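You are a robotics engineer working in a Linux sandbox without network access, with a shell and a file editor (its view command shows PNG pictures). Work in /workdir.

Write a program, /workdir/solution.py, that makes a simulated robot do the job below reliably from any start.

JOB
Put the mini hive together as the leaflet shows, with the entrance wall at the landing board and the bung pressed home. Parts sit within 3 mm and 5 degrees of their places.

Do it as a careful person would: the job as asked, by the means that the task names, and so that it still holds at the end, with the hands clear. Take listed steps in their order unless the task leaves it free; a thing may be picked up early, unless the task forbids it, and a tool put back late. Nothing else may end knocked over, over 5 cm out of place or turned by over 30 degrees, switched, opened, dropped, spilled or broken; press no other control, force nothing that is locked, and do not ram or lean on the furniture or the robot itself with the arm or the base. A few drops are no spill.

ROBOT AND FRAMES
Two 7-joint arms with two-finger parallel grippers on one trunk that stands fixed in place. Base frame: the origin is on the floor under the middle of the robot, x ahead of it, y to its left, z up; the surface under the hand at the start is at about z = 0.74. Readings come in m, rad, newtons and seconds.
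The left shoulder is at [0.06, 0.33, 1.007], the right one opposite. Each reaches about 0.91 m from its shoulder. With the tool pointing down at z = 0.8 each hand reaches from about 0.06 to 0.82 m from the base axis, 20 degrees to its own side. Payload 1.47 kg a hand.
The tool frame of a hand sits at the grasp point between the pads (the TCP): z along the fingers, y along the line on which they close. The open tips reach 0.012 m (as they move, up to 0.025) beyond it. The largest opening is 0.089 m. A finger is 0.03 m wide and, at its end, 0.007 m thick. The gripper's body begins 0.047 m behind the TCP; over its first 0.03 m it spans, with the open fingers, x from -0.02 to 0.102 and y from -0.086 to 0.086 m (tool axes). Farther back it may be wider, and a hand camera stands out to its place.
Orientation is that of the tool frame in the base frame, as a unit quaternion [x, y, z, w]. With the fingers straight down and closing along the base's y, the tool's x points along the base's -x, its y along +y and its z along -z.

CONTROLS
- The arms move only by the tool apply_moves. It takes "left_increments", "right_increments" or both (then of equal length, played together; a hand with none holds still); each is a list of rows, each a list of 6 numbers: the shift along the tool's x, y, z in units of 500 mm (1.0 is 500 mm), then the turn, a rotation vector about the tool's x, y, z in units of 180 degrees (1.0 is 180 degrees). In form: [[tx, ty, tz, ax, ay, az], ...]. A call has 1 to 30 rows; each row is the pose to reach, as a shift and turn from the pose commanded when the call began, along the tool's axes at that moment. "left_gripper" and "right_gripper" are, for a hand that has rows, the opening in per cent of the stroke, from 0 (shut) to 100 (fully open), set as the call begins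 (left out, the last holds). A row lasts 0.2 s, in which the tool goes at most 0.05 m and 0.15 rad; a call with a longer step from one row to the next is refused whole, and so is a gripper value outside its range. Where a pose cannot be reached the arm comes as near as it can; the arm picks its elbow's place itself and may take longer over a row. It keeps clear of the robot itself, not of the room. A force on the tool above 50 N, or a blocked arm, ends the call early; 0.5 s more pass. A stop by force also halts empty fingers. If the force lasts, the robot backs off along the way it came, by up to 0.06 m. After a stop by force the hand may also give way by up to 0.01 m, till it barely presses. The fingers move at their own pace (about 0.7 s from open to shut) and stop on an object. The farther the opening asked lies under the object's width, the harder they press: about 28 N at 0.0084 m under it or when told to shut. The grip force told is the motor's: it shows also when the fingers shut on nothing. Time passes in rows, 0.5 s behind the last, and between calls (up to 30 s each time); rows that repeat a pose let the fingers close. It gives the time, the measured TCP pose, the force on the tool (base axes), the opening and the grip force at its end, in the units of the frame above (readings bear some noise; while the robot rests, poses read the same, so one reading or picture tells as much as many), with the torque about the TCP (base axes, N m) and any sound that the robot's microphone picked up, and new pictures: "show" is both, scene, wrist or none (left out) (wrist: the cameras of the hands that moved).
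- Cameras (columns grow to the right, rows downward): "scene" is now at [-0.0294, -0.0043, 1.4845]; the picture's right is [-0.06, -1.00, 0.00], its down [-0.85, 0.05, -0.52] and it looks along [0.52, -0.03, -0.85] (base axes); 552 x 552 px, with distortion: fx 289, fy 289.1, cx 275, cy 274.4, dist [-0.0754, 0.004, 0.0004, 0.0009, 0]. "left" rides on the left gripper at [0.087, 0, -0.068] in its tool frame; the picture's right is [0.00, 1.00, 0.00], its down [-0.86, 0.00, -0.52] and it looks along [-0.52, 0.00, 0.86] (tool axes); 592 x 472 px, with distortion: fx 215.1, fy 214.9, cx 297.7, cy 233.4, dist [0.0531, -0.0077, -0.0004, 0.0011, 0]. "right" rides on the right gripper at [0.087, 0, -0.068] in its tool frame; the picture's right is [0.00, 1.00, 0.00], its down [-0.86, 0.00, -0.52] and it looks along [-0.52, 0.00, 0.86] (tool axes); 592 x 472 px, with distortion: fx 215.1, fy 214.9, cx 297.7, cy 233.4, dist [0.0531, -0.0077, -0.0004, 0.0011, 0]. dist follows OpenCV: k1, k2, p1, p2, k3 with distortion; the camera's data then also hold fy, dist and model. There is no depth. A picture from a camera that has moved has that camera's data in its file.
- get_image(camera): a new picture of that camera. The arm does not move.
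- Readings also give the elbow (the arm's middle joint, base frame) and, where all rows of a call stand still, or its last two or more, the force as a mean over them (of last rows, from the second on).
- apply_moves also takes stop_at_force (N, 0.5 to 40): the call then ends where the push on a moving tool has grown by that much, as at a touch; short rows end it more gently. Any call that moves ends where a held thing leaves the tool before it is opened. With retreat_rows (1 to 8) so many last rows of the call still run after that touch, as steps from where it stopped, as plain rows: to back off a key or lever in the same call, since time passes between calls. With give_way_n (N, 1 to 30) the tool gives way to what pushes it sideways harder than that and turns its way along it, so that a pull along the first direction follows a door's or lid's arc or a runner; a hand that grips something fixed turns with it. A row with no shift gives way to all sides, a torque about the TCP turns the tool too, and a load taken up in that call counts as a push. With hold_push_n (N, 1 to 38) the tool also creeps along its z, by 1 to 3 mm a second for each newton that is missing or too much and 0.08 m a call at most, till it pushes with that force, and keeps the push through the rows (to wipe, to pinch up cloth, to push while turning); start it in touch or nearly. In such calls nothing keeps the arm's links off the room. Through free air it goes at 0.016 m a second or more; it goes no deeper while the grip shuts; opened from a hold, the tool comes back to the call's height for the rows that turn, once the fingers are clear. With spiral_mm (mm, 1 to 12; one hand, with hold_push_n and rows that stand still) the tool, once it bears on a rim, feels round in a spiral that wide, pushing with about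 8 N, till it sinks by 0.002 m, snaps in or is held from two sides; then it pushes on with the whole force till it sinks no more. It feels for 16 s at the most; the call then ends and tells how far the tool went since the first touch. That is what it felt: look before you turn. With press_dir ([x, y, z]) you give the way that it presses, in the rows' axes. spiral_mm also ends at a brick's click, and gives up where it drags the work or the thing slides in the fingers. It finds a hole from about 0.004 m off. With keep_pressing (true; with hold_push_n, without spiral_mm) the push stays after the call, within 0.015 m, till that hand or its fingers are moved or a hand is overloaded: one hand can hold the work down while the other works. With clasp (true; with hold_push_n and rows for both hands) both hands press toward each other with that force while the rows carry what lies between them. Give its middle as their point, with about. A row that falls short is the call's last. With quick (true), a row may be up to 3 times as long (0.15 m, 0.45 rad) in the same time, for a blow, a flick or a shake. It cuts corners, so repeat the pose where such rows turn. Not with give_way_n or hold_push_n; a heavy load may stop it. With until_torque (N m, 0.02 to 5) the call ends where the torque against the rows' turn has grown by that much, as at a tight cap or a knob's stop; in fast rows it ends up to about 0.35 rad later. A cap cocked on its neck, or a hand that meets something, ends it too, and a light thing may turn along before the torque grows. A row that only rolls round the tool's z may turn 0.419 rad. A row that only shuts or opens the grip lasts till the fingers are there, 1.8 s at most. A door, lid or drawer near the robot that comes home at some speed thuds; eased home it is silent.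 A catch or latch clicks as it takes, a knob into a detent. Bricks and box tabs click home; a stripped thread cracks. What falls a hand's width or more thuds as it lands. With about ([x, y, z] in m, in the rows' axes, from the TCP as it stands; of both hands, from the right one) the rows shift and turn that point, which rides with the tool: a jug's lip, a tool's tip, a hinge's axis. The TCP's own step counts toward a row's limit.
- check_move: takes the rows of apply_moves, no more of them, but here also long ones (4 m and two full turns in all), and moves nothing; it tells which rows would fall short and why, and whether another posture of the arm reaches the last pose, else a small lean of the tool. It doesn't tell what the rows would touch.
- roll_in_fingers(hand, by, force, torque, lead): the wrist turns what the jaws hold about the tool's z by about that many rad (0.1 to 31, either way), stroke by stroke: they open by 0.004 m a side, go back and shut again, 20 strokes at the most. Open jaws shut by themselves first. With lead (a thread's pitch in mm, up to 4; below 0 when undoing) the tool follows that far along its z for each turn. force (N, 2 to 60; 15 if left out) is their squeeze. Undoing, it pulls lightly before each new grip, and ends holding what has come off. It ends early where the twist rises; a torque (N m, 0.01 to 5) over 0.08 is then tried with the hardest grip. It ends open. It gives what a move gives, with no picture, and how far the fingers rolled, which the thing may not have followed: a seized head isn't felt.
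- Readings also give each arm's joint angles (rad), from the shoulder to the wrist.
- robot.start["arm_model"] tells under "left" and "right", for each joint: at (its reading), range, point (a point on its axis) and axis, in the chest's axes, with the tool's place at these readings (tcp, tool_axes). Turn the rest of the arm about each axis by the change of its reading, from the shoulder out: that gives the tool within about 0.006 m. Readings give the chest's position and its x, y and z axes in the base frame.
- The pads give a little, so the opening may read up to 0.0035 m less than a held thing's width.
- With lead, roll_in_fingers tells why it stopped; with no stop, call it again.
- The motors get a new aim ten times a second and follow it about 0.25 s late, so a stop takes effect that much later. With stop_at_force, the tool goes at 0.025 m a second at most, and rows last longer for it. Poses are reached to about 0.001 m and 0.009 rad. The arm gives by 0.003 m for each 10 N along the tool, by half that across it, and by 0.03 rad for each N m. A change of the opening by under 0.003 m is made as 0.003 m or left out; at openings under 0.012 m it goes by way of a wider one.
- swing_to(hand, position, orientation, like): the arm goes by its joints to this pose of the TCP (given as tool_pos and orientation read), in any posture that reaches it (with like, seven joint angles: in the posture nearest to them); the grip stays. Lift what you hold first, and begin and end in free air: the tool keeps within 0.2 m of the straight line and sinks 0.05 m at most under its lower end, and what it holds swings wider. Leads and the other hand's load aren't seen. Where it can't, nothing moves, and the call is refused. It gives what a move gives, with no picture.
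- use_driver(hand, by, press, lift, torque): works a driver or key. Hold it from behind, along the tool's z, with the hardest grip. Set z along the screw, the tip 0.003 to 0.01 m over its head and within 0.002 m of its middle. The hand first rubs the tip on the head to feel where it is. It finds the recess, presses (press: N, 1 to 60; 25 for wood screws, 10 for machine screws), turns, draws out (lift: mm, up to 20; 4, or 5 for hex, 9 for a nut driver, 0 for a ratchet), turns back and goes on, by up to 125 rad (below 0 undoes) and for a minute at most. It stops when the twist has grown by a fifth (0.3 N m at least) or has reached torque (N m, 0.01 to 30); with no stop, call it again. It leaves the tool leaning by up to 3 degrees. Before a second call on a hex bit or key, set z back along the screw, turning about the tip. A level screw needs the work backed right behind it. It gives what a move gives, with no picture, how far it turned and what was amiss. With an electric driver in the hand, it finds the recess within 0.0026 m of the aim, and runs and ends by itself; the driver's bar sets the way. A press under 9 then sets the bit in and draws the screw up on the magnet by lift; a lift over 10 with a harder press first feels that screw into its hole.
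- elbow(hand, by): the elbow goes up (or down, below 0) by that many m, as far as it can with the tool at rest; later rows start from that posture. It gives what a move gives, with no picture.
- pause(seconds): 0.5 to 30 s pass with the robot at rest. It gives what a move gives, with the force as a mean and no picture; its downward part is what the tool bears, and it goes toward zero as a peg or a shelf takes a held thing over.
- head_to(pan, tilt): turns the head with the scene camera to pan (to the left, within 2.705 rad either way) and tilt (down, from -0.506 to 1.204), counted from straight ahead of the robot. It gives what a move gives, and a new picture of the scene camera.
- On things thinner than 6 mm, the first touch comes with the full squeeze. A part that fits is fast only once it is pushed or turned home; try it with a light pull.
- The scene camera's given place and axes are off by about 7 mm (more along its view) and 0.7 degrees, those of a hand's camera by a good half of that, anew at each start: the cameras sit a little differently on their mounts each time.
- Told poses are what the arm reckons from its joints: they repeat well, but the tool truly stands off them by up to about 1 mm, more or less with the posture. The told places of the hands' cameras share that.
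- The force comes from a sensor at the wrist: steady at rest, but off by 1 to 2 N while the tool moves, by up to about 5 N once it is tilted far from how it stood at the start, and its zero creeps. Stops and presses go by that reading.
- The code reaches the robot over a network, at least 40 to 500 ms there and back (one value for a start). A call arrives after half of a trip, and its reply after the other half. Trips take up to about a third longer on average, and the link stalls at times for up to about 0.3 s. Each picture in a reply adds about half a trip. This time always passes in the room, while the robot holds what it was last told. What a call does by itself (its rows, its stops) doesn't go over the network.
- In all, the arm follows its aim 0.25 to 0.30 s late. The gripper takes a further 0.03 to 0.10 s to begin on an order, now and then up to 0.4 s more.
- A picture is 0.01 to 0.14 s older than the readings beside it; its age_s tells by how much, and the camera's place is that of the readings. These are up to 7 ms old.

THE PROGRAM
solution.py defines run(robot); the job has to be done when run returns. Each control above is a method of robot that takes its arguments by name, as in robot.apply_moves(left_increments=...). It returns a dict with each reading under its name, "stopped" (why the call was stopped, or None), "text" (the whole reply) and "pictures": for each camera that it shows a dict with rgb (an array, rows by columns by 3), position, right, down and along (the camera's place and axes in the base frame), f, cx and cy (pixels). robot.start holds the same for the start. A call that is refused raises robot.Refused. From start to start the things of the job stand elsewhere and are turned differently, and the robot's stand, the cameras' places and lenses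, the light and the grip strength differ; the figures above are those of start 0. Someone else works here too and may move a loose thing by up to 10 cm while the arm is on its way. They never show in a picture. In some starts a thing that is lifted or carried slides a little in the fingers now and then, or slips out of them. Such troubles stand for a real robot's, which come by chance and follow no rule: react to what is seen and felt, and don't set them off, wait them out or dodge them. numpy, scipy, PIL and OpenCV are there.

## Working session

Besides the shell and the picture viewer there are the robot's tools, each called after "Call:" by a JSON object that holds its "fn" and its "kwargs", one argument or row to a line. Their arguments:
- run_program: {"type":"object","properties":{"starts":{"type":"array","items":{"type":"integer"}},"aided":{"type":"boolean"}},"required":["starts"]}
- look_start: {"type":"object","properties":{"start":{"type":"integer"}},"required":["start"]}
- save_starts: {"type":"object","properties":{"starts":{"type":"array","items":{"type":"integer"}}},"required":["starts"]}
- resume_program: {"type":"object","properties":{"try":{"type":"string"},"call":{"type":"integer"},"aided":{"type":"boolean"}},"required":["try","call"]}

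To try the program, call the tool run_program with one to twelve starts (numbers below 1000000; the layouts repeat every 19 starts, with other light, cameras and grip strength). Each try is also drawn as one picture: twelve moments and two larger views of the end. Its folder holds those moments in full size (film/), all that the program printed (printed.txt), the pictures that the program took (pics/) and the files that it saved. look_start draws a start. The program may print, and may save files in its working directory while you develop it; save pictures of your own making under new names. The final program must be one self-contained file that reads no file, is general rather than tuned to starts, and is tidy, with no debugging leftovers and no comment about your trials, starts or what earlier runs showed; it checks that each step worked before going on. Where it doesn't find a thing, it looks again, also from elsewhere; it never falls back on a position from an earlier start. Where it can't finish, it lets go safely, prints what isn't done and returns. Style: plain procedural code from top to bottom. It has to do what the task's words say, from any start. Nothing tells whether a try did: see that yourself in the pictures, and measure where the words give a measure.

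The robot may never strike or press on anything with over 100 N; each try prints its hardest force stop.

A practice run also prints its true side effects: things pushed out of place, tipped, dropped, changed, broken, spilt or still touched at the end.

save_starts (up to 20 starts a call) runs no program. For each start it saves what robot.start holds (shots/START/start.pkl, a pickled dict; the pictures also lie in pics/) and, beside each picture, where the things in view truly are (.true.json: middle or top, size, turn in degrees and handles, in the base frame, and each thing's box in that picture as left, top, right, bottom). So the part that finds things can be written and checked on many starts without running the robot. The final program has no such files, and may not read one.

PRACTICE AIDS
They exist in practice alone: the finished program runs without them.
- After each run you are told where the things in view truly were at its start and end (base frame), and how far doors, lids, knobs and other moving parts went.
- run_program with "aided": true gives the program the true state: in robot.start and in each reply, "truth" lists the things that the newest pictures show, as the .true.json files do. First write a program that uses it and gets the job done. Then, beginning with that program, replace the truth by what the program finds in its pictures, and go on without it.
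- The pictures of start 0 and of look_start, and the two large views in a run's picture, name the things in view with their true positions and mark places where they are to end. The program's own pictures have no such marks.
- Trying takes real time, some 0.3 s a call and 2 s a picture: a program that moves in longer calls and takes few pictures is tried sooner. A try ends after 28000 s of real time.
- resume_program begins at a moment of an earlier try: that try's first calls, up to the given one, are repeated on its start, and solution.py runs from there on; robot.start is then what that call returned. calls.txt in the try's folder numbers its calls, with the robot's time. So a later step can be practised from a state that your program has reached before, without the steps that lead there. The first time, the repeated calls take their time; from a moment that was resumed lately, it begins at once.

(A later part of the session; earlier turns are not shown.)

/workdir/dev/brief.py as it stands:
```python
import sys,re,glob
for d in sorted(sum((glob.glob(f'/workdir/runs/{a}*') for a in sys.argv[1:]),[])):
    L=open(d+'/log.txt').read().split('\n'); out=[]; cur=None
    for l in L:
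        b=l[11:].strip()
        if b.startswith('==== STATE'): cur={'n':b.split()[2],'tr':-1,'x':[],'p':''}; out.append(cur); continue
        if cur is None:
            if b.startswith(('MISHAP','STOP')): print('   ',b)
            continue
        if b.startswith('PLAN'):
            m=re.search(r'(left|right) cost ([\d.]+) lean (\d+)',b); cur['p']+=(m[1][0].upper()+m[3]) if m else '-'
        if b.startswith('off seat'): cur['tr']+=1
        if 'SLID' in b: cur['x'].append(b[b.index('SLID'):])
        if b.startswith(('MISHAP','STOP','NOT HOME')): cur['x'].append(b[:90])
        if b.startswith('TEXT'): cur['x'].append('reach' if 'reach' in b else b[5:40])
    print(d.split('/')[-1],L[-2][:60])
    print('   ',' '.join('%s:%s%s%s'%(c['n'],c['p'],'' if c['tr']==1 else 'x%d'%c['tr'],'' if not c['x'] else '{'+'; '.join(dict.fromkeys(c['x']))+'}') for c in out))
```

Call:
{"fn": "run_program", "kwargs": {
  "starts": [107,108,109,110,111,112,113,114,115,116,117,118],
  "aided": true
}}

```text
start 107: the program ran to its end; ended at 801 s after 493 calls; force stops 0; side effects: none; picture: runs/034_start107/film.png
truly, at the start (base frame, m): entrance wall middle [0.524, 0.035, 0.802], turned -90.0 degrees; short wall middle [0.56, 0.213, 0.802], turned -90.0 degrees; plain long wall middle [0.596, 0.035, 0.802], turned 90.0 degrees; short wall middle [0.56, 0.161, 0.802], turned -90.0 degrees; wax frame middle [0.375, 0.205, 0.797], turned -90.0 degrees; wax frame middle [0.375, 0.149, 0.797], turned -90.0 degrees; wax frame middle [0.375, 0.093, 0.797], turned -90.0 degrees; wax frame middle [0.375, 0.037, 0.797], turned -90.0 degrees; frame feeder middle [0.375, -0.019, 0.797], turned -90.0 degrees; entrance gate middle [0.345, -0.16, 0.77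], turned -90.0 degrees; crown board middle [0.335, -0.462, 0.761], turned 94.0 degrees; hive roof middle [0.56, -0.49, 0.791], turned -90.0 degrees; cork bung middle [0.383, -0.315, 0.759], turned 144.0 degrees; hive floor middle [0.521, -0.2, 0.813], turned -90.0 degrees; mini hive work board middle [0.47, -0.2, 0.753], turned -90.0 degrees; mini hive leaflet middle [0.827, -0.351, 0.873], turned -78.0 degrees
truly, at the end (base frame, m): entrance wall middle [0.483, -0.2, 0.824], turned -90.0 degrees; short wall middle [0.539, -0.107, 0.824], turned -90.0 degrees; short wall middle [0.541, -0.292, 0.824], turned -90.0 degrees; entrance gate middle [0.461, -0.201, 0.792], turned -90.0 degrees; hive roof middle [0.541, -0.199, 0.906], turned -90.0 degrees
The hive is built.

start 108: the program ran to its end; ended at 661 s after 451 calls; force stops 0; side effects: none; picture: runs/034_start108/film.png
truly, at the start (base frame, m): entrance wall middle [0.474, 0.035, 0.802], turned -90.0 degrees; short wall middle [0.51, 0.213, 0.802], turned -90.0 degrees; plain long wall middle [0.546, 0.035, 0.802], turned 90.0 degrees; short wall middle [0.51, 0.161, 0.802], turned -90.0 degrees; wax frame middle [0.325, 0.205, 0.797], turned -90.0 degrees; wax frame middle [0.325, 0.149, 0.797], turned -90.0 degrees; wax frame middle [0.325, 0.093, 0.797], turned -90.0 degrees; wax frame middle [0.325, 0.037, 0.797], turned -90.0 degrees; frame feeder middle [0.325, -0.019, 0.797], turned -90.0 degrees; entrance gate middle [0.295, -0.16, 0.77], turned -90.0 degrees; crown board middle [0.323, -0.49, 0.761], turned -90.0 degrees; hive roof middle [0.51, -0.49, 0.791], turned -90.0 degrees; cork bung middle [0.25, -0.283, 0.759], turned 81.0 degrees; hive floor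 middle [0.471, -0.2, 0.813], turned -90.0 degrees; mini hive leaflet middle [0.759, -0.393, 0.873], turned -86.0 degrees; mini hive work board middle [0.42, -0.2, 0.753], turned -90.0 degrees
truly, at the end (base frame, m): entrance wall middle [0.433, -0.199, 0.824], turned -90.0 degrees; short wall middle [0.491, -0.107, 0.824], turned -90.0 degrees; short wall middle [0.49, -0.291, 0.824], turned -90.0 degrees; entrance gate middle [0.412, -0.199, 0.792], turned -90.0 degrees; hive roof middle [0.49, -0.198, 0.906], turned -90.0 degrees
Starting over: the right hand was stopped in row 4 (right hand): the held thing left the tool; the commanded pose is now the measured one.
The hive is built.

start 109: the program ran to its end; ended at 715 s after 454 calls; force stops 0; side effects: none; picture: runs/034_start109/film.png
truly, at the start (base frame, m): entrance wall middle [0.674, 0.135, 0.802], turned -90.0 degrees; short wall middle [0.71, 0.313, 0.802], turned -90.0 degrees; plain long wall middle [0.746, 0.135, 0.802], turned 90.0 degrees; short wall middle [0.71, 0.261, 0.802], turned -90.0 degrees; wax frame middle [0.525, 0.305, 0.797], turned -90.0 degrees; wax frame middle [0.525, 0.249, 0.797], turned -90.0 degrees; wax frame middle [0.525, 0.193, 0.797], turned -90.0 degrees; wax frame middle [0.525, 0.137, 0.797], turned -90.0 degrees; frame feeder middle [0.525, 0.081, 0.797], turned -90.0 degrees; entrance gate middle [0.495, -0.06, 0.77], turned -90.0 degrees; crown board middle [0.523, -0.39, 0.761], turned -90.0 degrees; hive roof middle [0.71, -0.39, 0.791], turned -90.0 degrees; cork bung middle [0.515, -0.251, 0.759], turned 162.0 degrees; mini hive work board middle [0.62, -0.1, 0.753], turned -90.0 degrees
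truly, at the end (base frame, m): entrance wall middle [0.632, -0.099, 0.824], turned -90.0 degrees; short wall middle [0.69, -0.008, 0.824], turned -90.0 degrees; short wall middle [0.69, -0.192, 0.824], turned -90.0 degrees; entrance gate middle [0.611, -0.1, 0.792], turned -90.0 degrees; hive roof middle [0.689, -0.099, 0.906], turned -90.0 degrees
The hive is built.

start 110: the program ran to its end; ended at 675 s after 453 calls; force stops 0; side effects: none; picture: runs/034_start110/film.png
truly, at the start (base frame, m): entrance wall middle [0.524, 0.085, 0.802], turned -90.0 degrees; short wall middle [0.56, 0.263, 0.802], turned -90.0 degrees; plain long wall middle [0.596, 0.085, 0.802], turned 90.0 degrees; short wall middle [0.56, 0.211, 0.802], turned -90.0 degrees; wax frame middle [0.375, 0.255, 0.797], turned -90.0 degrees; wax frame middle [0.375, 0.199, 0.797], turned -90.0 degrees; wax frame middle [0.375, 0.143, 0.797], turned -90.0 degrees; wax frame middle [0.375, 0.087, 0.797], turned -90.0 degrees; frame feeder middle [0.375, 0.031, 0.797], turned -90.0 degrees; entrance gate middle [0.345, -0.11, 0.77], turned -90.0 degrees; crown board middle [0.373, -0.44, 0.761], turned -90.0 degrees; hive roof middle [0.56, -0.44, 0.791], turned -90.0 degrees; cork bung middle [0.381, -0.207, 0.759], turned -155.0 degrees; hive floor middle [0.521, -0.15, 0.813], turned -90.0 degrees; mini hive work board middle [0.47, -0.15, 0.753], turned -90.0 degrees
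truly, at the end (base frame, m): entrance wall middle [0.482, -0.15, 0.824], turned -90.0 degrees; short wall middle [0.54, -0.058, 0.824], turned -90.0 degrees; short wall middle [0.541, -0.241, 0.824], turned -90.0 degrees; entrance gate middle [0.461, -0.15, 0.792], turned -90.0 degrees; hive roof middle [0.541, -0.15, 0.906], turned -90.0 degrees
Starting over: the left hand was stopped in row 9 (left hand): the held thing left the tool; the commanded pose is now the measured one.
The hive is built.

start 111: the program ran to its end; ended at 676 s after 451 calls; force stops 0; side effects: none; picture: runs/034_start111/film.png
truly, at the start (base frame, m): entrance wall middle [0.574, 0.085, 0.802], turned -90.0 degrees; short wall middle [0.61, 0.263, 0.802], turned -90.0 degrees; plain long wall middle [0.646, 0.085, 0.802], turned 90.0 degrees; short wall middle [0.61, 0.211, 0.802], turned -90.0 degrees; wax frame middle [0.425, 0.255, 0.797], turned -90.0 degrees; wax frame middle [0.425, 0.199, 0.797], turned -90.0 degrees; wax frame middle [0.425, 0.143, 0.797], turned -90.0 degrees; wax frame middle [0.425, 0.087, 0.797], turned -90.0 degrees; frame feeder middle [0.425, 0.031, 0.797], turned -90.0 degrees; entrance gate middle [0.395, -0.11, 0.77], turned -90.0 degrees; crown board middle [0.423, -0.44, 0.761], turned -90.0 degrees; hive roof middle [0.61, -0.44, 0.791], turned -90.0 degrees; cork bung middle [0.33, -0.223, 0.754], turned 38.0 degrees; mini hive work board middle [0.52, -0.15, 0.753], turned -90.0 degrees; hive floor middle [0.571, -0.15, 0.813], turned -90.0 degrees
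truly, at the end (base frame, m): entrance wall middle [0.532, -0.15, 0.824], turned -90.0 degrees; short wall middle [0.59, -0.057, 0.824], turned -90.0 degrees; short wall middle [0.591, -0.242, 0.824], turned -90.0 degrees; entrance gate middle [0.511, -0.15, 0.792], turned -90.0 degrees; hive roof middle [0.59, -0.15, 0.906], turned -90.0 degrees
Starting over: the crown board is not between the fingers.
The hive is built.

start 112: the program ran to its end; ended at 654 s after 426 calls; force stops 0; side effects: none; picture: runs/034_start112/film.png
truly, at the start (base frame, m): entrance wall middle [0.524, 0.085, 0.802], turned -90.0 degrees; short wall middle [0.56, 0.263, 0.802], turned -90.0 degrees; plain long wall middle [0.596, 0.085, 0.802], turned 90.0 degrees; short wall middle [0.56, 0.211, 0.802], turned -90.0 degrees; wax frame middle [0.375, 0.255, 0.797], turned -90.0 degrees; wax frame middle [0.375, 0.199, 0.797], turned -90.0 degrees; wax frame middle [0.375, 0.143, 0.797], turned -90.0 degrees; wax frame middle [0.375, 0.087, 0.797], turned -90.0 degrees; frame feeder middle [0.375, 0.031, 0.797], turned -90.0 degrees; entrance gate middle [0.345, -0.11, 0.77], turned -90.0 degrees; crown board middle [0.373, -0.44, 0.761], turned -90.0 degrees; hive roof middle [0.56, -0.44, 0.791], turned -90.0 degrees; cork bung middle [0.376, -0.25, 0.759], turned 149.0 degrees; hive floor middle [0.521, -0.15, 0.813], turned -90.0 degrees; mini hive work board middle [0.47, -0.15, 0.753], turned -90.0 degrees
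truly, at the end (base frame, m): entrance wall middle [0.482, -0.149, 0.824], turned -90.0 degrees; short wall middle [0.54, -0.057, 0.824], turned -90.0 degrees; entrance gate middle [0.461, -0.15, 0.792], turned -90.0 degrees; hive roof middle [0.54, -0.15, 0.906], turned -90.0 degrees
The hive is built.

start 113: the program ran to its end; ended at 722 s after 430 calls; force stops 0; side effects: none; picture: runs/034_start113/film.png
truly, at the start (base frame, m): entrance wall middle [0.624, 0.135, 0.802], turned -90.0 degrees; short wall middle [0.66, 0.313, 0.802], turned -90.0 degrees; plain long wall middle [0.696, 0.135, 0.802], turned 90.0 degrees; short wall middle [0.66, 0.261, 0.802], turned -90.0 degrees; wax frame middle [0.475, 0.305, 0.797], turned -90.0 degrees; wax frame middle [0.475, 0.249, 0.797], turned -90.0 degrees; wax frame middle [0.475, 0.193, 0.797], turned -90.0 degrees; wax frame middle [0.475, 0.137, 0.797], turned -90.0 degrees; frame feeder middle [0.475, 0.081, 0.797], turned -90.0 degrees; entrance gate middle [0.445, -0.06, 0.77], turned -90.0 degrees; crown board middle [0.473, -0.39, 0.761], turned -90.0 degrees; hive roof middle [0.66, -0.39, 0.791], turned -90.0 degrees; cork bung middle [0.396, -0.172, 0.759], turned -172.0 degrees; mini hive work board middle [0.57, -0.1, 0.753], turned -90.0 degrees; hive floor middle [0.621, -0.1, 0.813], turned -90.0 degrees
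truly, at the end (base frame, m): entrance wall middle [0.582, -0.099, 0.824], turned -90.0 degrees; short wall middle [0.64, -0.007, 0.824], turned -90.0 degrees; entrance gate middle [0.561, -0.099, 0.792], turned -90.0 degrees; hive roof middle [0.64, -0.099, 0.906], turned -90.0 degrees
The hive is built.

start 114: the program ran to its end; ended at 833 s after 466 calls; force stops 0; side effects: none; picture: runs/034_start114/film.png
truly, at the start (base frame, m): entrance wall middle [0.474, 0.185, 0.802], turned -90.0 degrees; short wall middle [0.51, 0.363, 0.802], turned -90.0 degrees; plain long wall middle [0.546, 0.185, 0.802], turned 90.0 degrees; short wall middle [0.51, 0.311, 0.802], turned -90.0 degrees; wax frame middle [0.325, 0.355, 0.797], turned -90.0 degrees; wax frame middle [0.325, 0.299, 0.797], turned -90.0 degrees; wax frame middle [0.325, 0.243, 0.797], turned -90.0 degrees; wax frame middle [0.325, 0.187, 0.797], turned -90.0 degrees; frame feeder middle [0.325, 0.131, 0.797], turned -90.0 degrees; entrance gate middle [0.295, -0.01, 0.77], turned -90.0 degrees; crown board middle [0.295, -0.324, 0.761], turned 95.0 degrees; hive roof middle [0.51, -0.34, 0.791], turned -90.0 degrees; cork bung middle [0.233, -0.179, 0.756], turned 111.0 degrees; hive floor middle [0.471, -0.05, 0.813], turned -90.0 degrees; mini hive work board middle [0.42, -0.05, 0.753], turned -90.0 degrees; mini hive leaflet middle [0.772, -0.25, 0.873], turned -80.0 degrees
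truly, at the end (base frame, m): entrance wall middle [0.433, -0.049, 0.824], turned -90.0 degrees; short wall middle [0.489, 0.042, 0.824], turned -90.0 degrees; short wall middle [0.491, -0.141, 0.824], turned -90.0 degrees; entrance gate middle [0.411, -0.05, 0.792], turned -89.0 degrees; hive roof middle [0.49, -0.05, 0.906], turned -90.0 degrees
Starting over: the fingers do not get round the cork bung.
Starting over: the cork bung is not where it was.
The hive is built.

start 115: the program ran to its end; ended at 672 s after 424 calls; force stops 0; side effects: none; picture: runs/034_start115/film.png
truly, at the start (base frame, m): entrance wall middle [0.474, 0.035, 0.802], turned -90.0 degrees; short wall middle [0.51, 0.213, 0.802], turned -90.0 degrees; plain long wall middle [0.546, 0.035, 0.802], turned 90.0 degrees; short wall middle [0.51, 0.161, 0.802], turned -90.0 degrees; wax frame middle [0.325, 0.205, 0.797], turned -90.0 degrees; wax frame middle [0.325, 0.149, 0.797], turned -90.0 degrees; wax frame middle [0.325, 0.093, 0.797], turned -90.0 degrees; wax frame middle [0.325, 0.037, 0.797], turned -90.0 degrees; frame feeder middle [0.325, -0.019, 0.797], turned -90.0 degrees; entrance gate middle [0.295, -0.16, 0.77], turned -90.0 degrees; crown board middle [0.323, -0.49, 0.761], turned -90.0 degrees; hive roof middle [0.51, -0.49, 0.791], turned -90.0 degrees; cork bung middle [0.269, -0.287, 0.759], turned 142.0 degrees; hive floor middle [0.471, -0.2, 0.813], turned -90.0 degrees; mini hive leaflet middle [0.778, -0.438, 0.873], turned -81.0 degrees; mini hive work board middle [0.42, -0.2, 0.753], turned -90.0 degrees
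truly, at the end (base frame, m): entrance wall middle [0.433, -0.2, 0.824], turned -90.0 degrees; short wall middle [0.491, -0.108, 0.824], turned -90.0 degrees; short wall middle [0.491, -0.292, 0.824], turned -90.0 degrees; entrance gate middle [0.412, -0.201, 0.792], turned -89.0 degrees; hive roof middle [0.49, -0.201, 0.906], turned -90.0 degrees
The hive is built.

start 116: the program ran to its end; ended at 598 s after 406 calls; force stops 0; side effects: none; picture: runs/034_start116/film.png
truly, at the start (base frame, m): entrance wall middle [0.524, 0.185, 0.802], turned -90.0 degrees; short wall middle [0.56, 0.363, 0.802], turned -90.0 degrees; plain long wall middle [0.596, 0.185, 0.802], turned 90.0 degrees; short wall middle [0.56, 0.311, 0.802], turned -90.0 degrees; wax frame middle [0.375, 0.355, 0.797], turned -90.0 degrees; wax frame middle [0.375, 0.299, 0.797], turned -90.0 degrees; wax frame middle [0.375, 0.243, 0.797], turned -90.0 degrees; wax frame middle [0.375, 0.187, 0.797], turned -90.0 degrees; frame feeder middle [0.375, 0.131, 0.797], turned -90.0 degrees; entrance gate middle [0.345, -0.01, 0.77], turned -90.0 degrees; crown board middle [0.373, -0.34, 0.761], turned -90.0 degrees; hive roof middle [0.56, -0.34, 0.791], turned -90.0 degrees; cork bung middle [0.307, -0.168, 0.759], turned -53.0 degrees; hive floor middle [0.521, -0.05, 0.813], turned -90.0 degrees; mini hive work board middle [0.47, -0.05, 0.753], turned -90.0 degrees
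truly, at the end (base frame, m): entrance wall middle [0.483, -0.049, 0.824], turned -90.0 degrees; short wall middle [0.541, 0.042, 0.824], turned -90.0 degrees; short wall middle [0.541, -0.142, 0.824], turned -90.0 degrees; entrance gate middle [0.462, -0.05, 0.792], turned -90.0 degrees; hive roof middle [0.541, -0.05, 0.906], turned -90.0 degrees
The hive is built.

start 117: the program ran to its end; ended at 1068 s after 548 calls; force stops 0; side effects: none; picture: runs/034_start117/film.png
truly, at the start (base frame, m): entrance wall middle [0.474, 0.035, 0.802], turned -90.0 degrees; short wall middle [0.51, 0.213, 0.802], turned -90.0 degrees; plain long wall middle [0.546, 0.035, 0.802], turned 90.0 degrees; short wall middle [0.51, 0.161, 0.802], turned -90.0 degrees; wax frame middle [0.325, 0.205, 0.797], turned -90.0 degrees; wax frame middle [0.325, 0.149, 0.797], turned -90.0 degrees; wax frame middle [0.325, 0.093, 0.797], turned -90.0 degrees; wax frame middle [0.325, 0.037, 0.797], turned -90.0 degrees; frame feeder middle [0.325, -0.019, 0.797], turned -90.0 degrees; entrance gate middle [0.295, -0.16, 0.77], turned -90.0 degrees; crown board middle [0.323, -0.49, 0.761], turned -90.0 degrees; hive roof middle [0.51, -0.49, 0.791], turned -90.0 degrees; cork bung middle [0.331, -0.301, 0.759], turned -108.0 degrees; hive floor middle [0.471, -0.2, 0.813], turned -90.0 degrees; mini hive work board middle [0.42, -0.2, 0.753], turned -90.0 degrees
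truly, at the end (base frame, m): entrance wall middle [0.432, -0.2, 0.824], turned -90.0 degrees; short wall middle [0.489, -0.108, 0.824], turned -90.0 degrees; short wall middle [0.49, -0.291, 0.824], turned -90.0 degrees; entrance gate middle [0.411, -0.2, 0.792], turned -90.0 degrees; hive roof middle [0.489, -0.2, 0.906], turned -90.0 degrees
Starting over: the left hand was stopped in row 4 (left hand): the held thing left the tool; the commanded pose is now the measured one.
Starting over: the left hand was stopped in row 10 (left hand): the held thing left the tool; the commanded pose is now the measured one.
The hive is built.

start 118: the program ran to its end; ended at 739 s after 479 calls; force stops 0; side effects: none; picture: runs/034_start118/film.png
truly, at the start (base frame, m): entrance wall middle [0.624, 0.085, 0.802], turned -90.0 degrees; short wall middle [0.66, 0.263, 0.802], turned -90.0 degrees; plain long wall middle [0.696, 0.085, 0.802], turned 90.0 degrees; short wall middle [0.66, 0.211, 0.802], turned -90.0 degrees; wax frame middle [0.475, 0.255, 0.797], turned -90.0 degrees; wax frame middle [0.475, 0.199, 0.797], turned -90.0 degrees; wax frame middle [0.475, 0.143, 0.797], turned -90.0 degrees; wax frame middle [0.475, 0.087, 0.797], turned -90.0 degrees; frame feeder middle [0.475, 0.031, 0.797], turned -90.0 degrees; entrance gate middle [0.445, -0.11, 0.77], turned -90.0 degrees; crown board middle [0.473, -0.44, 0.761], turned -90.0 degrees; hive roof middle [0.66, -0.44, 0.791], turned -90.0 degrees; cork bung middle [0.475, -0.246, 0.759], turned -152.0 degrees; mini hive work board middle [0.57, -0.15, 0.753], turned -90.0 degrees; hive floor middle [0.621, -0.15, 0.813], turned -90.0 degrees
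truly, at the end (base frame, m): entrance wall middle [0.583, -0.148, 0.824], turned -90.0 degrees; short wall middle [0.641, -0.057, 0.824], turned -90.0 degrees; short wall middle [0.641, -0.241, 0.824], turned -90.0 degrees; entrance gate middle [0.562, -0.149, 0.792], turned -90.0 degrees; hive roof middle [0.64, -0.148, 0.906], turned -90.0 degrees
Starting over: the crown board is not where it was.
The hive is built.
```

```bash
cd /workdir; cp dev/solution_028_clean.py solution.py; python3 dev/brief.py 034; python3 dev/acc.py 034
```

```text
034_start107  493   800 real 1185 s, cpu 68 s
    0:L12 1:L34x2 2:L43R12 3:L24x2 4:L22 5:L12 6:L12 7:L24 8:L34 9:L43 10:R0 11:R0{heard: snap} 10:R0 12:R0
034_start108  451   661 real 996 s, cpu 65 s
    0:L0 1:L24{SLID [1.6 -0.1 -3.0 | -0.06 0.31 -0.03]} 2:L43 3:L0 4:L22 5:L0 6:L12 7:L12 8:L24 9:L34 10:R0R0{STOP apply_moves stopped in row 4 (right hand): the held thing left the tool; the commande; MISHAP the right hand was stopped in row 4 (right hand): the held thing left the tool; the} 11:R28{heard: snap} 12:R0
034_start109  454   715 real 1057 s, cpu 65 s
    0:L24 1:L58-L58 2:L43 3:L12 4:L22 5:L24 6:L24{SLID [2.8 0.2 -5.0 | -0.14 -0.96 0.22]; SLID [1.1 0.3 -6.4 | 0.10 2.48 -0.10]} 7:L34x2 8:L34 9:L43 10:R12{SLID [0.8 -0.5 -3.5 | -1.04 0.03 0.04]} 11:R14{heard: snap} 12:R12
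034_start110  453   675 real 1006 s, cpu 76 s
    0:L0 1:L24{SLID [1.1 -0.0 -2.1 | -0.12 0.19 -0.02]} 2:L34 3:L0 4:L22 5:L0{SLID [-0.0 0.1 -4.6 | -0.10 0.34 -0.11]} 6:L12 7:L12L29R29{STOP apply_moves stopped in row 9 (left hand): the held thing left the tool; the commanded; heard: thud; MISHAP the left hand was stopped in row 9 (left hand): the held thing left the tool; the c} 8:L24 9:L24 10:R0 11:R0{heard: snap} 12:R0
034_start111  451   676 real 989 s, cpu 66 s
    0:L12x2 1:L34 2:L43 3:L12 4:L22 5:L12 6:L12 7:L24 8:L24 9:L34 10:R0R1{MISHAP the crown board is not between the fingers} 11:R7{heard: snap} 12:R0
034_start112  426   654 real 974 s, cpu 63 s
    0:L0 1:L24 2:L34 3:L0 4:L22 5:L0 6:L12 7:L12 8:L24 9:L24 10:R0{SLID [0.3 0.0 -4.2 | -0.54 0.11 -0.00]} 11:R14{heard: snap} 12:R0
034_start113  430   722 real 1068 s, cpu 65 s
    0:L12 1:L43 2:L34 3:L12 4:L22 5:L12 6:L12 7:L24 8:L24 9:L34 10:R0 11:R0{heard: snap} 12:R0
034_start114  466   833 real 1173 s, cpu 91 s
    0:L0 1:L0 2:L0 3:L0 4:L22 5:L12 6:L12 7:L12 8:L0 9:L0 10:R12{SLID [1.4 -0.2 1.1 | 0.31 0.05 -0.07]} 11:R1L27R1L27R28R4L10{reach; MISHAP the fingers do not get round the cork bung; MISHAP the cork bung is not where it was; heard: snap} 12:R0
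034_start115  424   672 real 993 s, cpu 62 s
    0:L0 1:L24 2:L43 3:L0 4:L22 5:L0 6:L12 7:L12 8:L24 9:L34 10:R0 11:R14{heard: snap} 12:R0
034_start116  406   598 real 919 s, cpu 62 s
    0:L0 1:L12 2:L12 3:L0 4:L22 5:L12 6:L0 7:L0 8:L0 9:L12 10:R0 11:R0{heard: snap} 12:R0
034_start117  548  1068 real 1465 s, cpu 91 s
    0:L12x5{SLID [0.9 -0.1 -5.4 | -0.16 -0.33 -0.16]} 1:L24L24{STOP apply_moves stopped in row 4 (left hand): the held thing left the tool; the commanded; MISHAP the left hand was stopped in row 4 (left hand): the held thing left the tool; the c} 2:L34 3:L0L0{STOP apply_moves stopped in row 10 (left hand): the held thing left the tool; the commande; heard: thud; MISHAP the left hand was stopped in row 10 (left hand): the held thing left the tool; the ; NOT HOME second short wall [4.7 34.2 127.1 | 0.05 0.09 0.22]} 4:L22x2 5:L0 6:L12{SLID [2.4 -0.0 -2.6 | -0.11 -4.12 -0.01]} 7:L12 8:L24 9:L34 10:R0 11:R14{heard: snap} 12:R0
034_start118  479   739 real 1095 s, cpu 69 s
    0:L24 1:L43R43 2:L51R43 3:L24 4:L22x2 5:L24 6:L24 7:L24 8:L34 9:L43 10:R0R0{MISHAP the crown board is not where it was} 11:R0{heard: snap} 12:R0
034_start107 13 board[0.9 1.  0.5] bung[0.9 1.  0.5] roof[0.9 1.  0. ] worst 1.5
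034_start108 13 board[-2.1  0.   0.5] bung[-2.1  0.   0.5] roof[-1.1  1.   0. ] worst 2.2
034_start109 13 board[-1.1 -1.   0.5] bung[-1.1 -1.   0.5] roof[-1.1  0.   0. ] worst 1.6
034_start110 13 board[-0.1  2.   0.5] bung[-0.1  2.   0.5] roof[0.9 0.  0. ] worst 2.1
034_start111 13 board[1.9 2.  0.5] bung[1.9 2.  0.5] roof[-0.1  0.   0. ] worst 2.8
034_start112 13 board[0.9 0.  0.5] bung[0.9 0.  0.5] roof[-0.1 -1.   0. ] worst 1.4
034_start113 13 board[1.9 0.  0.5] bung[1.9 0.  0.5] roof[-0.1  0.   0. ] worst 2.0
034_start114 13 board[1.9 0.  0.5] bung[1.9 0.  0.5] roof[-0.1  0.   0. ] worst 2.1
034_start115 13 board[-1.1  0.   0.5] bung[-1.1  0.   0.5] roof[-1.1 -1.   0. ] worst 1.5
034_start116 13 board[0.9 0.  0.5] bung[0.9 0.  0.5] roof[-0.1  0.   0. ] worst 1.4
034_start117 13 board[1.9 2.  0.5] bung[1.9 2.  0.5] roof[-1.1  0.   0. ] worst 2.8
034_start118 13 board[0.9 1.  0.5] bung[0.9 1.  0.5] roof[-1.1  1.   0. ] worst 2.1
entrance wall    12 mean [0.1 0.2 0.  0.  0. ] sd [0.4 0.4 0.  0.  0. ] max [0.9 1.  0.  0.  0. ]
plain long wall  12 mean [-0.1  0.4  0.   0.   0. ] sd [0.  0.5 0.  0.  0. ] max [0.1 1.  0.  0.  0. ]
short wall       24 mean [-0.1  0.1  0.   0.   0. ] sd [0.6 0.5 0.  0.  0. ] max [1.1 1.  0.  0.  0. ]
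entrance gate    12 mean [-0.  -0.3  0.5  0.2  0. ] sd [0.  0.5 0.  0.4 0. ] max [0.  1.  0.5 1.  0. ]
wax frame        48 mean [0.1 0.7 0.5 0.1 0. ] sd [0.5 0.7 0.  0.3 0. ] max [1.1 2.  0.5 1.  0. ]
frame feeder     12 mean [-0.   0.1  0.5  0.   0. ] sd [0.8 0.6 0.  0.  0. ] max [1.1 1.  0.5 0.  0. ]
crown board      12 mean [0.6 0.6 0.5 0.2 0. ] sd [1.3 1.  0.  0.4 0. ] max [2.1 2.  0.5 1.  0. ]
cork bung        12 mean [ 0.6  0.6  0.5 17.3  0. ] sd [ 1.3  1.   0.  56.9  0. ] max [ 2.1  2.   0.5 83.   0. ]
hive roof        12 mean [-0.4  0.1  0.   0.   0. ] sd [0.7 0.6 0.  0.  0. ] max [1.1 1.  0.  0.  0. ]
```

```bash
cd /workdir; cat dev/gt8.py | head -40; for s in 107 108 109 110 111 112 113 114 115 116 117 118; do echo "== $s"; awk '/STATE 10 /{f=1} /STATE 12 /{if(f)exit} f' runs/034_start$s/log.txt | grep -E "off seat|HOME crown|crown after" | cut -c12-100 | sed 's/   */ /g' | awk '{a[NR]=$0} END{for(i=1;i<=NR;i++) if (a[i] ~ /crown/ || a[i+1] ~ /HOME crown/) printf "%s;", a[i]; print ""}'; done
```

```text
import sys,re,glob
K=sys.argv[1]
for d in sorted(sum((glob.glob(f'/workdir/runs/{a}*') for a in sys.argv[2:]),[])):
    L=[l[11:].strip() for l in open(d+'/log.txt')]; on=False; out=[]
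    for l in L:
        if l.startswith('==== STATE'): on=l.split()[2]==K
        if not on: continue
        if l.startswith('PLAN'): out.append(re.sub(r'PLAN.*(left|right) cost.*lean (\d+) x (\[.*\]) tcp.*',r'\1 \2 \3',l))
        if l.startswith('off seat'): e=l.split('[')[1].split(']')[0].replace('|','').split(); out.append('(%s %s y%s)'%(e[0],e[1],e[5]))
        if l.startswith('lower') and 'step 1' in l: out.append(l.split()[1][0]+l.split()[3]+(' F'+l.split('F ')[1].split(' M')[0] if 'free' in l else ''))
        if 'HOME' in l: out.append('=> ['+l.split('[')[1])
    print(d.split('/')[-1],' '.join(out))
== 107
 off seat [-0.1 -0.0 5.9 | -0.07 0.19 -0.27] ;HOME crown board [1.6 -0.8 0.2 | 0.18 0.03 -0.30]; crown after press [2.9 -0.9 -0.0 | 0.25 0.10 -0.30]; off seat [0.5 0.3 5.9 | -0.08 -0.14 -0.34] ;HOME crown board [0.9 -0.1 0.4 | 0.18 0.29 0.03];
== 108
 off seat [-0.3 0.2 6.2 | -0.06 0.39 0.17] ;HOME crown board [0.6 -0.1 0.3 | 0.08 0.15 0.19]; crown after press [-1.2 -0.8 0.1 | 0.15 0.19 0.30];
== 109
 off seat [0.4 -0.5 5.7 | -0.16 -0.03 -0.69] ;HOME crown board [0.1 0.6 -0.1 | 0.07 -0.45 0.43]; crown after press [0.1 0.3 -0.0 | -0.09 -0.33 0.50];
== 110
 off seat [-0.4 0.4 5.5 | 0.26 -0.29 -0.01] ;HOME crown board [0.4 0.8 -0.2 | 0.16 0.17 0.02]; crown after press [-0.0 1.7 -0.2 | 0.20 0.13 0.03];
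== 111
 off seat [0.6 -0.0 6.4 | -0.04 0.59 0.12] ;HOME crown board [0.9 1.0 -0.0 | 0.14 0.11 0.12]; crown after press [1.7 1.3 0.2 | 0.20 0.29 0.02];
== 112
 off seat [0.7 0.3 6.3 | -0.03 0.14 -0.16] ;HOME crown board [0.7 0.2 -0.2 | 0.16 0.19 -0.17]; crown after press [2.4 0.6 -0.2 | 0.27 0.24 -0.05];
== 113
 off seat [0.4 -0.5 6.4 | 0.17 0.12 -0.03] ;HOME crown board [1.1 -0.3 -0.1 | 0.12 0.14 -0.10]; crown after press [1.7 0.4 -0.2 | 0.19 0.19 -0.05];
== 114
 off seat [0.2 -0.7 6.2 | 0.11 -0.16 0.23] ;HOME crown board [1.3 0.4 -0.2 | 0.08 0.29 0.20]; crown after press [2.2 0.0 0.1 | 0.15 0.27 0.54];
== 115
 off seat [-0.3 0.4 5.9 | -0.02 0.11 -0.03] ;HOME crown board [0.6 0.1 -0.1 | 0.09 0.12 -0.10]; crown after press [0.1 0.1 -0.2 | 0.12 0.07 -0.08];
== 116
 off seat [0.5 -0.3 6.3 | -0.10 -0.09 0.15] ;HOME crown board [1.0 -0.3 0.3 | 0.14 0.10 0.19]; crown after press [1.0 0.3 0.5 | 0.29 0.17 0.43];
== 117
 off seat [0.6 0.0 6.5 | 0.00 -0.40 0.00] ;HOME crown board [-1.3 -0.9 0.2 | -0.12 -0.12 -0.03]; crown after press [-2.3 -1.2 0.2 | -0.11 -0.21 -0.05];
== 118
 off seat [0.3 -0.9 6.3 | 0.13 -0.04 -0.11] ;HOME crown board [-0.2 0.4 0.0 | -0.06 -0.24 -0.12]; crown after press [-1.0 -0.3 0.1 | -0.19 -0.26 -0.11];
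```

```bash
cd /workdir; f(){ awk -v a="STATE $2 " -v b="STATE $(($2+1)) " 'index($0,a){f=1} index($0,b){exit} f' runs/034_start$1/log.txt | grep -v "own \|hive floor" | cut -c1-170; }; f 111 10 | head -16; echo; f 114 11 | head -32; echo; f 117 0 | grep -E "off seat|lower|HOME" | cut -c1-110
```

```text
 327   479    fingers 0.0 -> 0.0 F [-0.4, -1.1, 1.2]
 327   479 WATCH left watching [-215.5 275.8 300.0 | 26.06 134.04 -41.78] [ 0.3 -0.4  0.2  2.5  1.   0.4  2.5]
 331   489    fingers 28.0 -> 28.0 F [-0.2, -0.5, -0.2]
 335   494    lower free left -0.7 step 5 F [-0.2, -0.9, -0.2] M [0.12, -0.02, 0.01]
 336   495    fingers 0.0 -> 0.0 F [-0.1, -0.7, -0.1]
 337   496    fingers 18.5 -> 18.8 F [-0.2, -0.6, -0.2]
 344   516    swing right
 346   522    swing right
 349   528    fingers 0.0 -> 0.0 F [-0.5, -0.7, 1.3]
 352   534    fingers 28.0 -> 27.7 F [0.0, -0.9, -0.3]
 356   539    lower free left 0.1 step 5 F [-0.1, -0.8, -0.4] M [0.12, -0.01, 0.01]
 357   540    fingers 0.0 -> 14.0 F [0.0, -0.6, -0.2]
 363   548    off seat [-1.0 -0.5 20.5 | 0.04 0.50 0.09] 
 365   550    lower free left 0.6 step 5 F [0.1, -0.4, -1.3] M [0.13, 0.01, 0.0]
 367   550    off seat [0.6 -0.0 6.4 | -0.04 0.59 0.12] 
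 369   555    lower TOUCH left 5.6 step 1 F [0.2, -0.8, 0.3] M [0.15, 0.09, 0.02]

 351   599 ==== STATE 11 cork bung
 351   599 PLAN cork bung right cost 15.5 lean 1 x [ 1.  0. -0.] tcp [-15.  -0.  34.]
 352   606 PLAN cork bung left cost 9.2 lean 27 x [0.9 0.  0.5] tcp [-3. -0. 36.]
 353   612 PLAN cork bung right cost 15.4 lean 1 x [ 1.  0. -0.] tcp [-15.  -0.  34.]
 354   616 PLAN cork bung left cost 9.1 lean 27 x [0.9 0.  0.5] tcp [-3. -0. 36.]
 355   623    swing left
 357   625    fit#159 cork bung q0.74 n36 [0.4 -0.5 0.1 | 1.56 -2.63 -0.01]
 358   626    fingers 50.0 -> 49.7 F [-1.4, -0.7, 0.0]
 360   628    fit#160 cork bung q0.79 n68 [0.2 0.0 0.2 | -0.53 0.14 -0.08]
 362   631    TEXT left hand out of reach, approached as far as the arm can: row 1 (row 1: the arm would meet the other arm; short by 0.005 m and 0.0 rad)
 362   631    lower free left 45.1 step 5 F [-0.7, -0.2, 0.3] M [0.03, -0.1, 0.02]
 362   631 MISHAP the fingers do not get round the cork bung
 363   632    fingers 54.2 -> 53.5 F [-0.6, -0.3, 0.4]
 366   638    swing left
 368   644    swing right
 373   651    search#161 cork bung q0.68 n117 [ 231.9 -179.4  743. ] yaw 179.3 tilt 11.1 0.8s
 373   651    bungtilt#162 cork bung q0.66 n117 [ 229.1 -178.5  751.9] yaw -0.0 tilt 0.0 1.4s TRUE cork bung [-2.9  0.5 -4.1] 53
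 375   659    fingers 0.0 -> 0.0 F [-0.7, 0.2, 0.4]
 375   659 PLAN cork bung right cost 4.8 lean 28 x [ 0.   0.9 -0.5] tcp [ 0.  3. 36.]
 377   668    fit#163 cork bung q0.53 n62 [0.6 -1.8 0.7 | -5.40 -0.74 -0.01]
 377   668 MISHAP the cork bung is not where it was
 387   686    search#164 cork bung q0.68 n114 [ 233.2 -179.4  743.5] yaw 179.8 tilt 14.1 1.0s
 387   686    bungtilt#165 cork bung q0.73 n113 [ 232.1 -179.2  754.5] yaw -180.0 tilt 52.1 2.1s TRUE cork bung [ 0.1 -0.2 -1.5] 53
 389   694    fingers 0.0 -> 0.0 F [-1.3, 0.1, 0.2]
 389   694 PLAN cork bung right cost 13.6 lean 4 x [-1.  -0.   0.1] tcp [-15.  -0.  34.]
 390   699    swing right
 390   699 PLAN cork bung left cost 8.4 lean 10 x [1.  0.  0.2] tcp [-9. -0. 36.]
 393   709    fit#166 cork bung q0.74 n38 [0.5 -0.9 0.6 | 0.71 -0.96 -0.00]
 394   711    fingers 50.0 -> 49.7 F [-1.0, 0.1, 0.1]
 396   712    fit#167 cork bung q0.85 n66 [-1.6 0.2 0.4 | -0.31 1.51 0.00]
 398   716    lower free left -0.6 step 5 F [-0.7, -0.5, 0.1] M [0.08, -0.12, 0.01]
 399   718    fingers 0.0 -> 35.3 F [-0.9, -0.3, 0.2]

  27    72    lower free left -0.3 step 5 F [-0.2, -0.4, 0.3] M [0.06, -0.04, 0.0]
  33    80    off seat [-0.7 -1.6 119.4 | -0.40 0.17 -0.44] SLID [0.9 -0.1 -5.4 | -0.16 -0.33 -0.16]
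  35    86    lower free left -0.6 step 5 F [-0.1, -0.3, -0.9] M [0.06, -0.04, 0.0]
  37    86    off seat [0.1 0.3 110.5 | 0.25 -0.16 -0.53] 
  44   100    lower TOUCH left 2.9 step 1 F [-0.4, -0.2, -1.1] M [0.08, -0.03, -0.01]
  47   102    off seat [0.0 0.2 110.8 | 0.22 0.00 0.11] 
  55   118    lower TOUCH left 2.8 step 1 F [-0.2, 0.3, -0.4] M [0.05, 0.05, -0.03]
  58   119    off seat [0.4 0.0 111.4 | 0.28 0.01 0.08] 
  68   137    lower TOUCH left 3.5 step 1 F [-0.1, 0.3, -0.5] M [-0.01, 0.01, -0.02]
  71   139    off seat [0.9 -2.4 111.3 | -0.04 0.33 0.14] 
  81   157    lower TOUCH left 2.1 step 1 F [-0.2, 0.2, -1.1] M [0.09, 0.0, -0.01]
  84   159    off seat [-0.5 -0.8 111.4 | -0.02 0.19 -0.09] 
  88   168    lower free left -1.0 step 1 F [0.0, -0.6, -1.2] M [0.07, -0.03, 0.0]
  89   174    lower free left -0.3 step 4 F [0.4, -0.2, -1.3] M [0.02, 0.03, -0.01]
  90   177    lower free left 4.3 step 1 F [-0.1, -1.8, 3.6] M [0.26, -0.01, 0.0]
  96   184 HOME entrance wall [-0.0 0.0 0.3 | 0.34 -0.12 -0.01]
```

```bash
cd /workdir; f(){ awk -v a="STATE $2 " -v b="STATE $(($2+1)) " 'index($0,a){f=1} index($0,b){exit} f' runs/034_start$1/log.txt | grep -v "  own \|hive floor" | cut -c1-170; }; f 111 10 | head -22; grep -h "crown" runs/034_start111/log.txt | head -3 | cut -c1-150;  f 118 10 | head -12
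```

```text
 324   470 ==== STATE 10 crown board
 327   479    fingers 0.0 -> 0.0 F [-0.4, -1.1, 1.2]
 327   479 WATCH left watching [-215.5 275.8 300.0 | 26.06 134.04 -41.78] [ 0.3 -0.4  0.2  2.5  1.   0.4  2.5]
 327   479 PLAN crown board right cost 1.0 lean 0 x [ 1.  0. -0.] tcp [  0. -49.  35.]
 330   487    fit#149 crown board q0.95 n221 [1.0 0.2 -0.7 | 0.02 -0.04 0.01]
 331   489    fingers 28.0 -> 28.0 F [-0.2, -0.5, -0.2]
 333   490    fit#150 crown board q0.91 n368 [0.2 -0.6 1.0 | 0.13 -0.16 -0.04]
 335   494    lower free left -0.7 step 5 F [-0.2, -0.9, -0.2] M [0.12, -0.02, 0.01]
 336   495    fingers 0.0 -> 0.0 F [-0.1, -0.7, -0.1]
 336   495 MISHAP the crown board is not between the fingers
 337   496    fingers 18.5 -> 18.8 F [-0.2, -0.6, -0.2]
 344   516    swing right
 346   522    swing right
 347   522    search#151 crown board q0.90 n563 [ 438.6 -492.5  749. ] yaw 0.5 tilt 0.6 1.4s
 349   528    fingers 0.0 -> 0.0 F [-0.5, -0.7, 1.3]
 349   528 PLAN crown board right cost 0.9 lean 1 x [1. 0. 0.] tcp [ 0. 49. 35.]
 351   532    fit#152 crown board q0.92 n220 [-0.1 0.7 0.2 | 0.03 0.05 -0.01]
 352   534    fingers 28.0 -> 27.7 F [0.0, -0.9, -0.3]
 354   535    fit#153 crown board q0.88 n371 [-0.0 -0.4 1.0 | 0.04 0.22 0.08]
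 356   539    lower free left 0.1 step 5 F [-0.1, -0.8, -0.4] M [0.12, -0.01, 0.01]
 357   540    fingers 0.0 -> 14.0 F [0.0, -0.6, -0.2]
 363   548    search#156 crown board q0.78 n600 [ 590.2 -150.2  898.4] yaw 0.3 tilt 0.5 0.5s
  20    36    search#12 crown board q0.92 n403 [ 422.8 -440.5  750.7] yaw 0.0 tilt 0.2 7.5s
 324   470 ==== STATE 10 crown board
 327   479 PLAN crown board right cost 1.0 lean 0 x [ 1.  0. -0.] tcp [  0. -49.  35.]
 351   535 ==== STATE 10 crown board
 355   543    fingers 0.0 -> 0.0 F [0.0, 0.3, 0.2]
 355   543 WATCH left watching [-260.9 234.2 300.0 | -11.50 164.42 -20.91] [ 1.  -0.2 -0.4  2.3 -0.   0.7 -2.5]
 355   543 PLAN crown board right cost 0.9 lean 0 x [ 1.  0. -0.] tcp [  0. -49.  35.]
 358   551    fit#148 crown board q0.96 n223 [-0.6 -0.8 -0.7 | 0.05 0.02 -0.09]
 359   552    fingers 28.0 -> 27.7 F [0.0, 0.3, 0.1]
 361   554    fit#149 crown board q0.22 n372 [0.1 1.4 0.2 | -0.03 -0.04 0.66]
 361   554 MISHAP the crown board is not where it was
 362   555    fingers 32.2 -> 32.4 F [0.1, 0.2, 0.1]
 370   576    swing right
 372   581    swing right
 373   581    search#150 crown board q0.91 n571 [ 489.  -492.4  749.2] yaw -179.0 tilt 0.1 1.3s
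```

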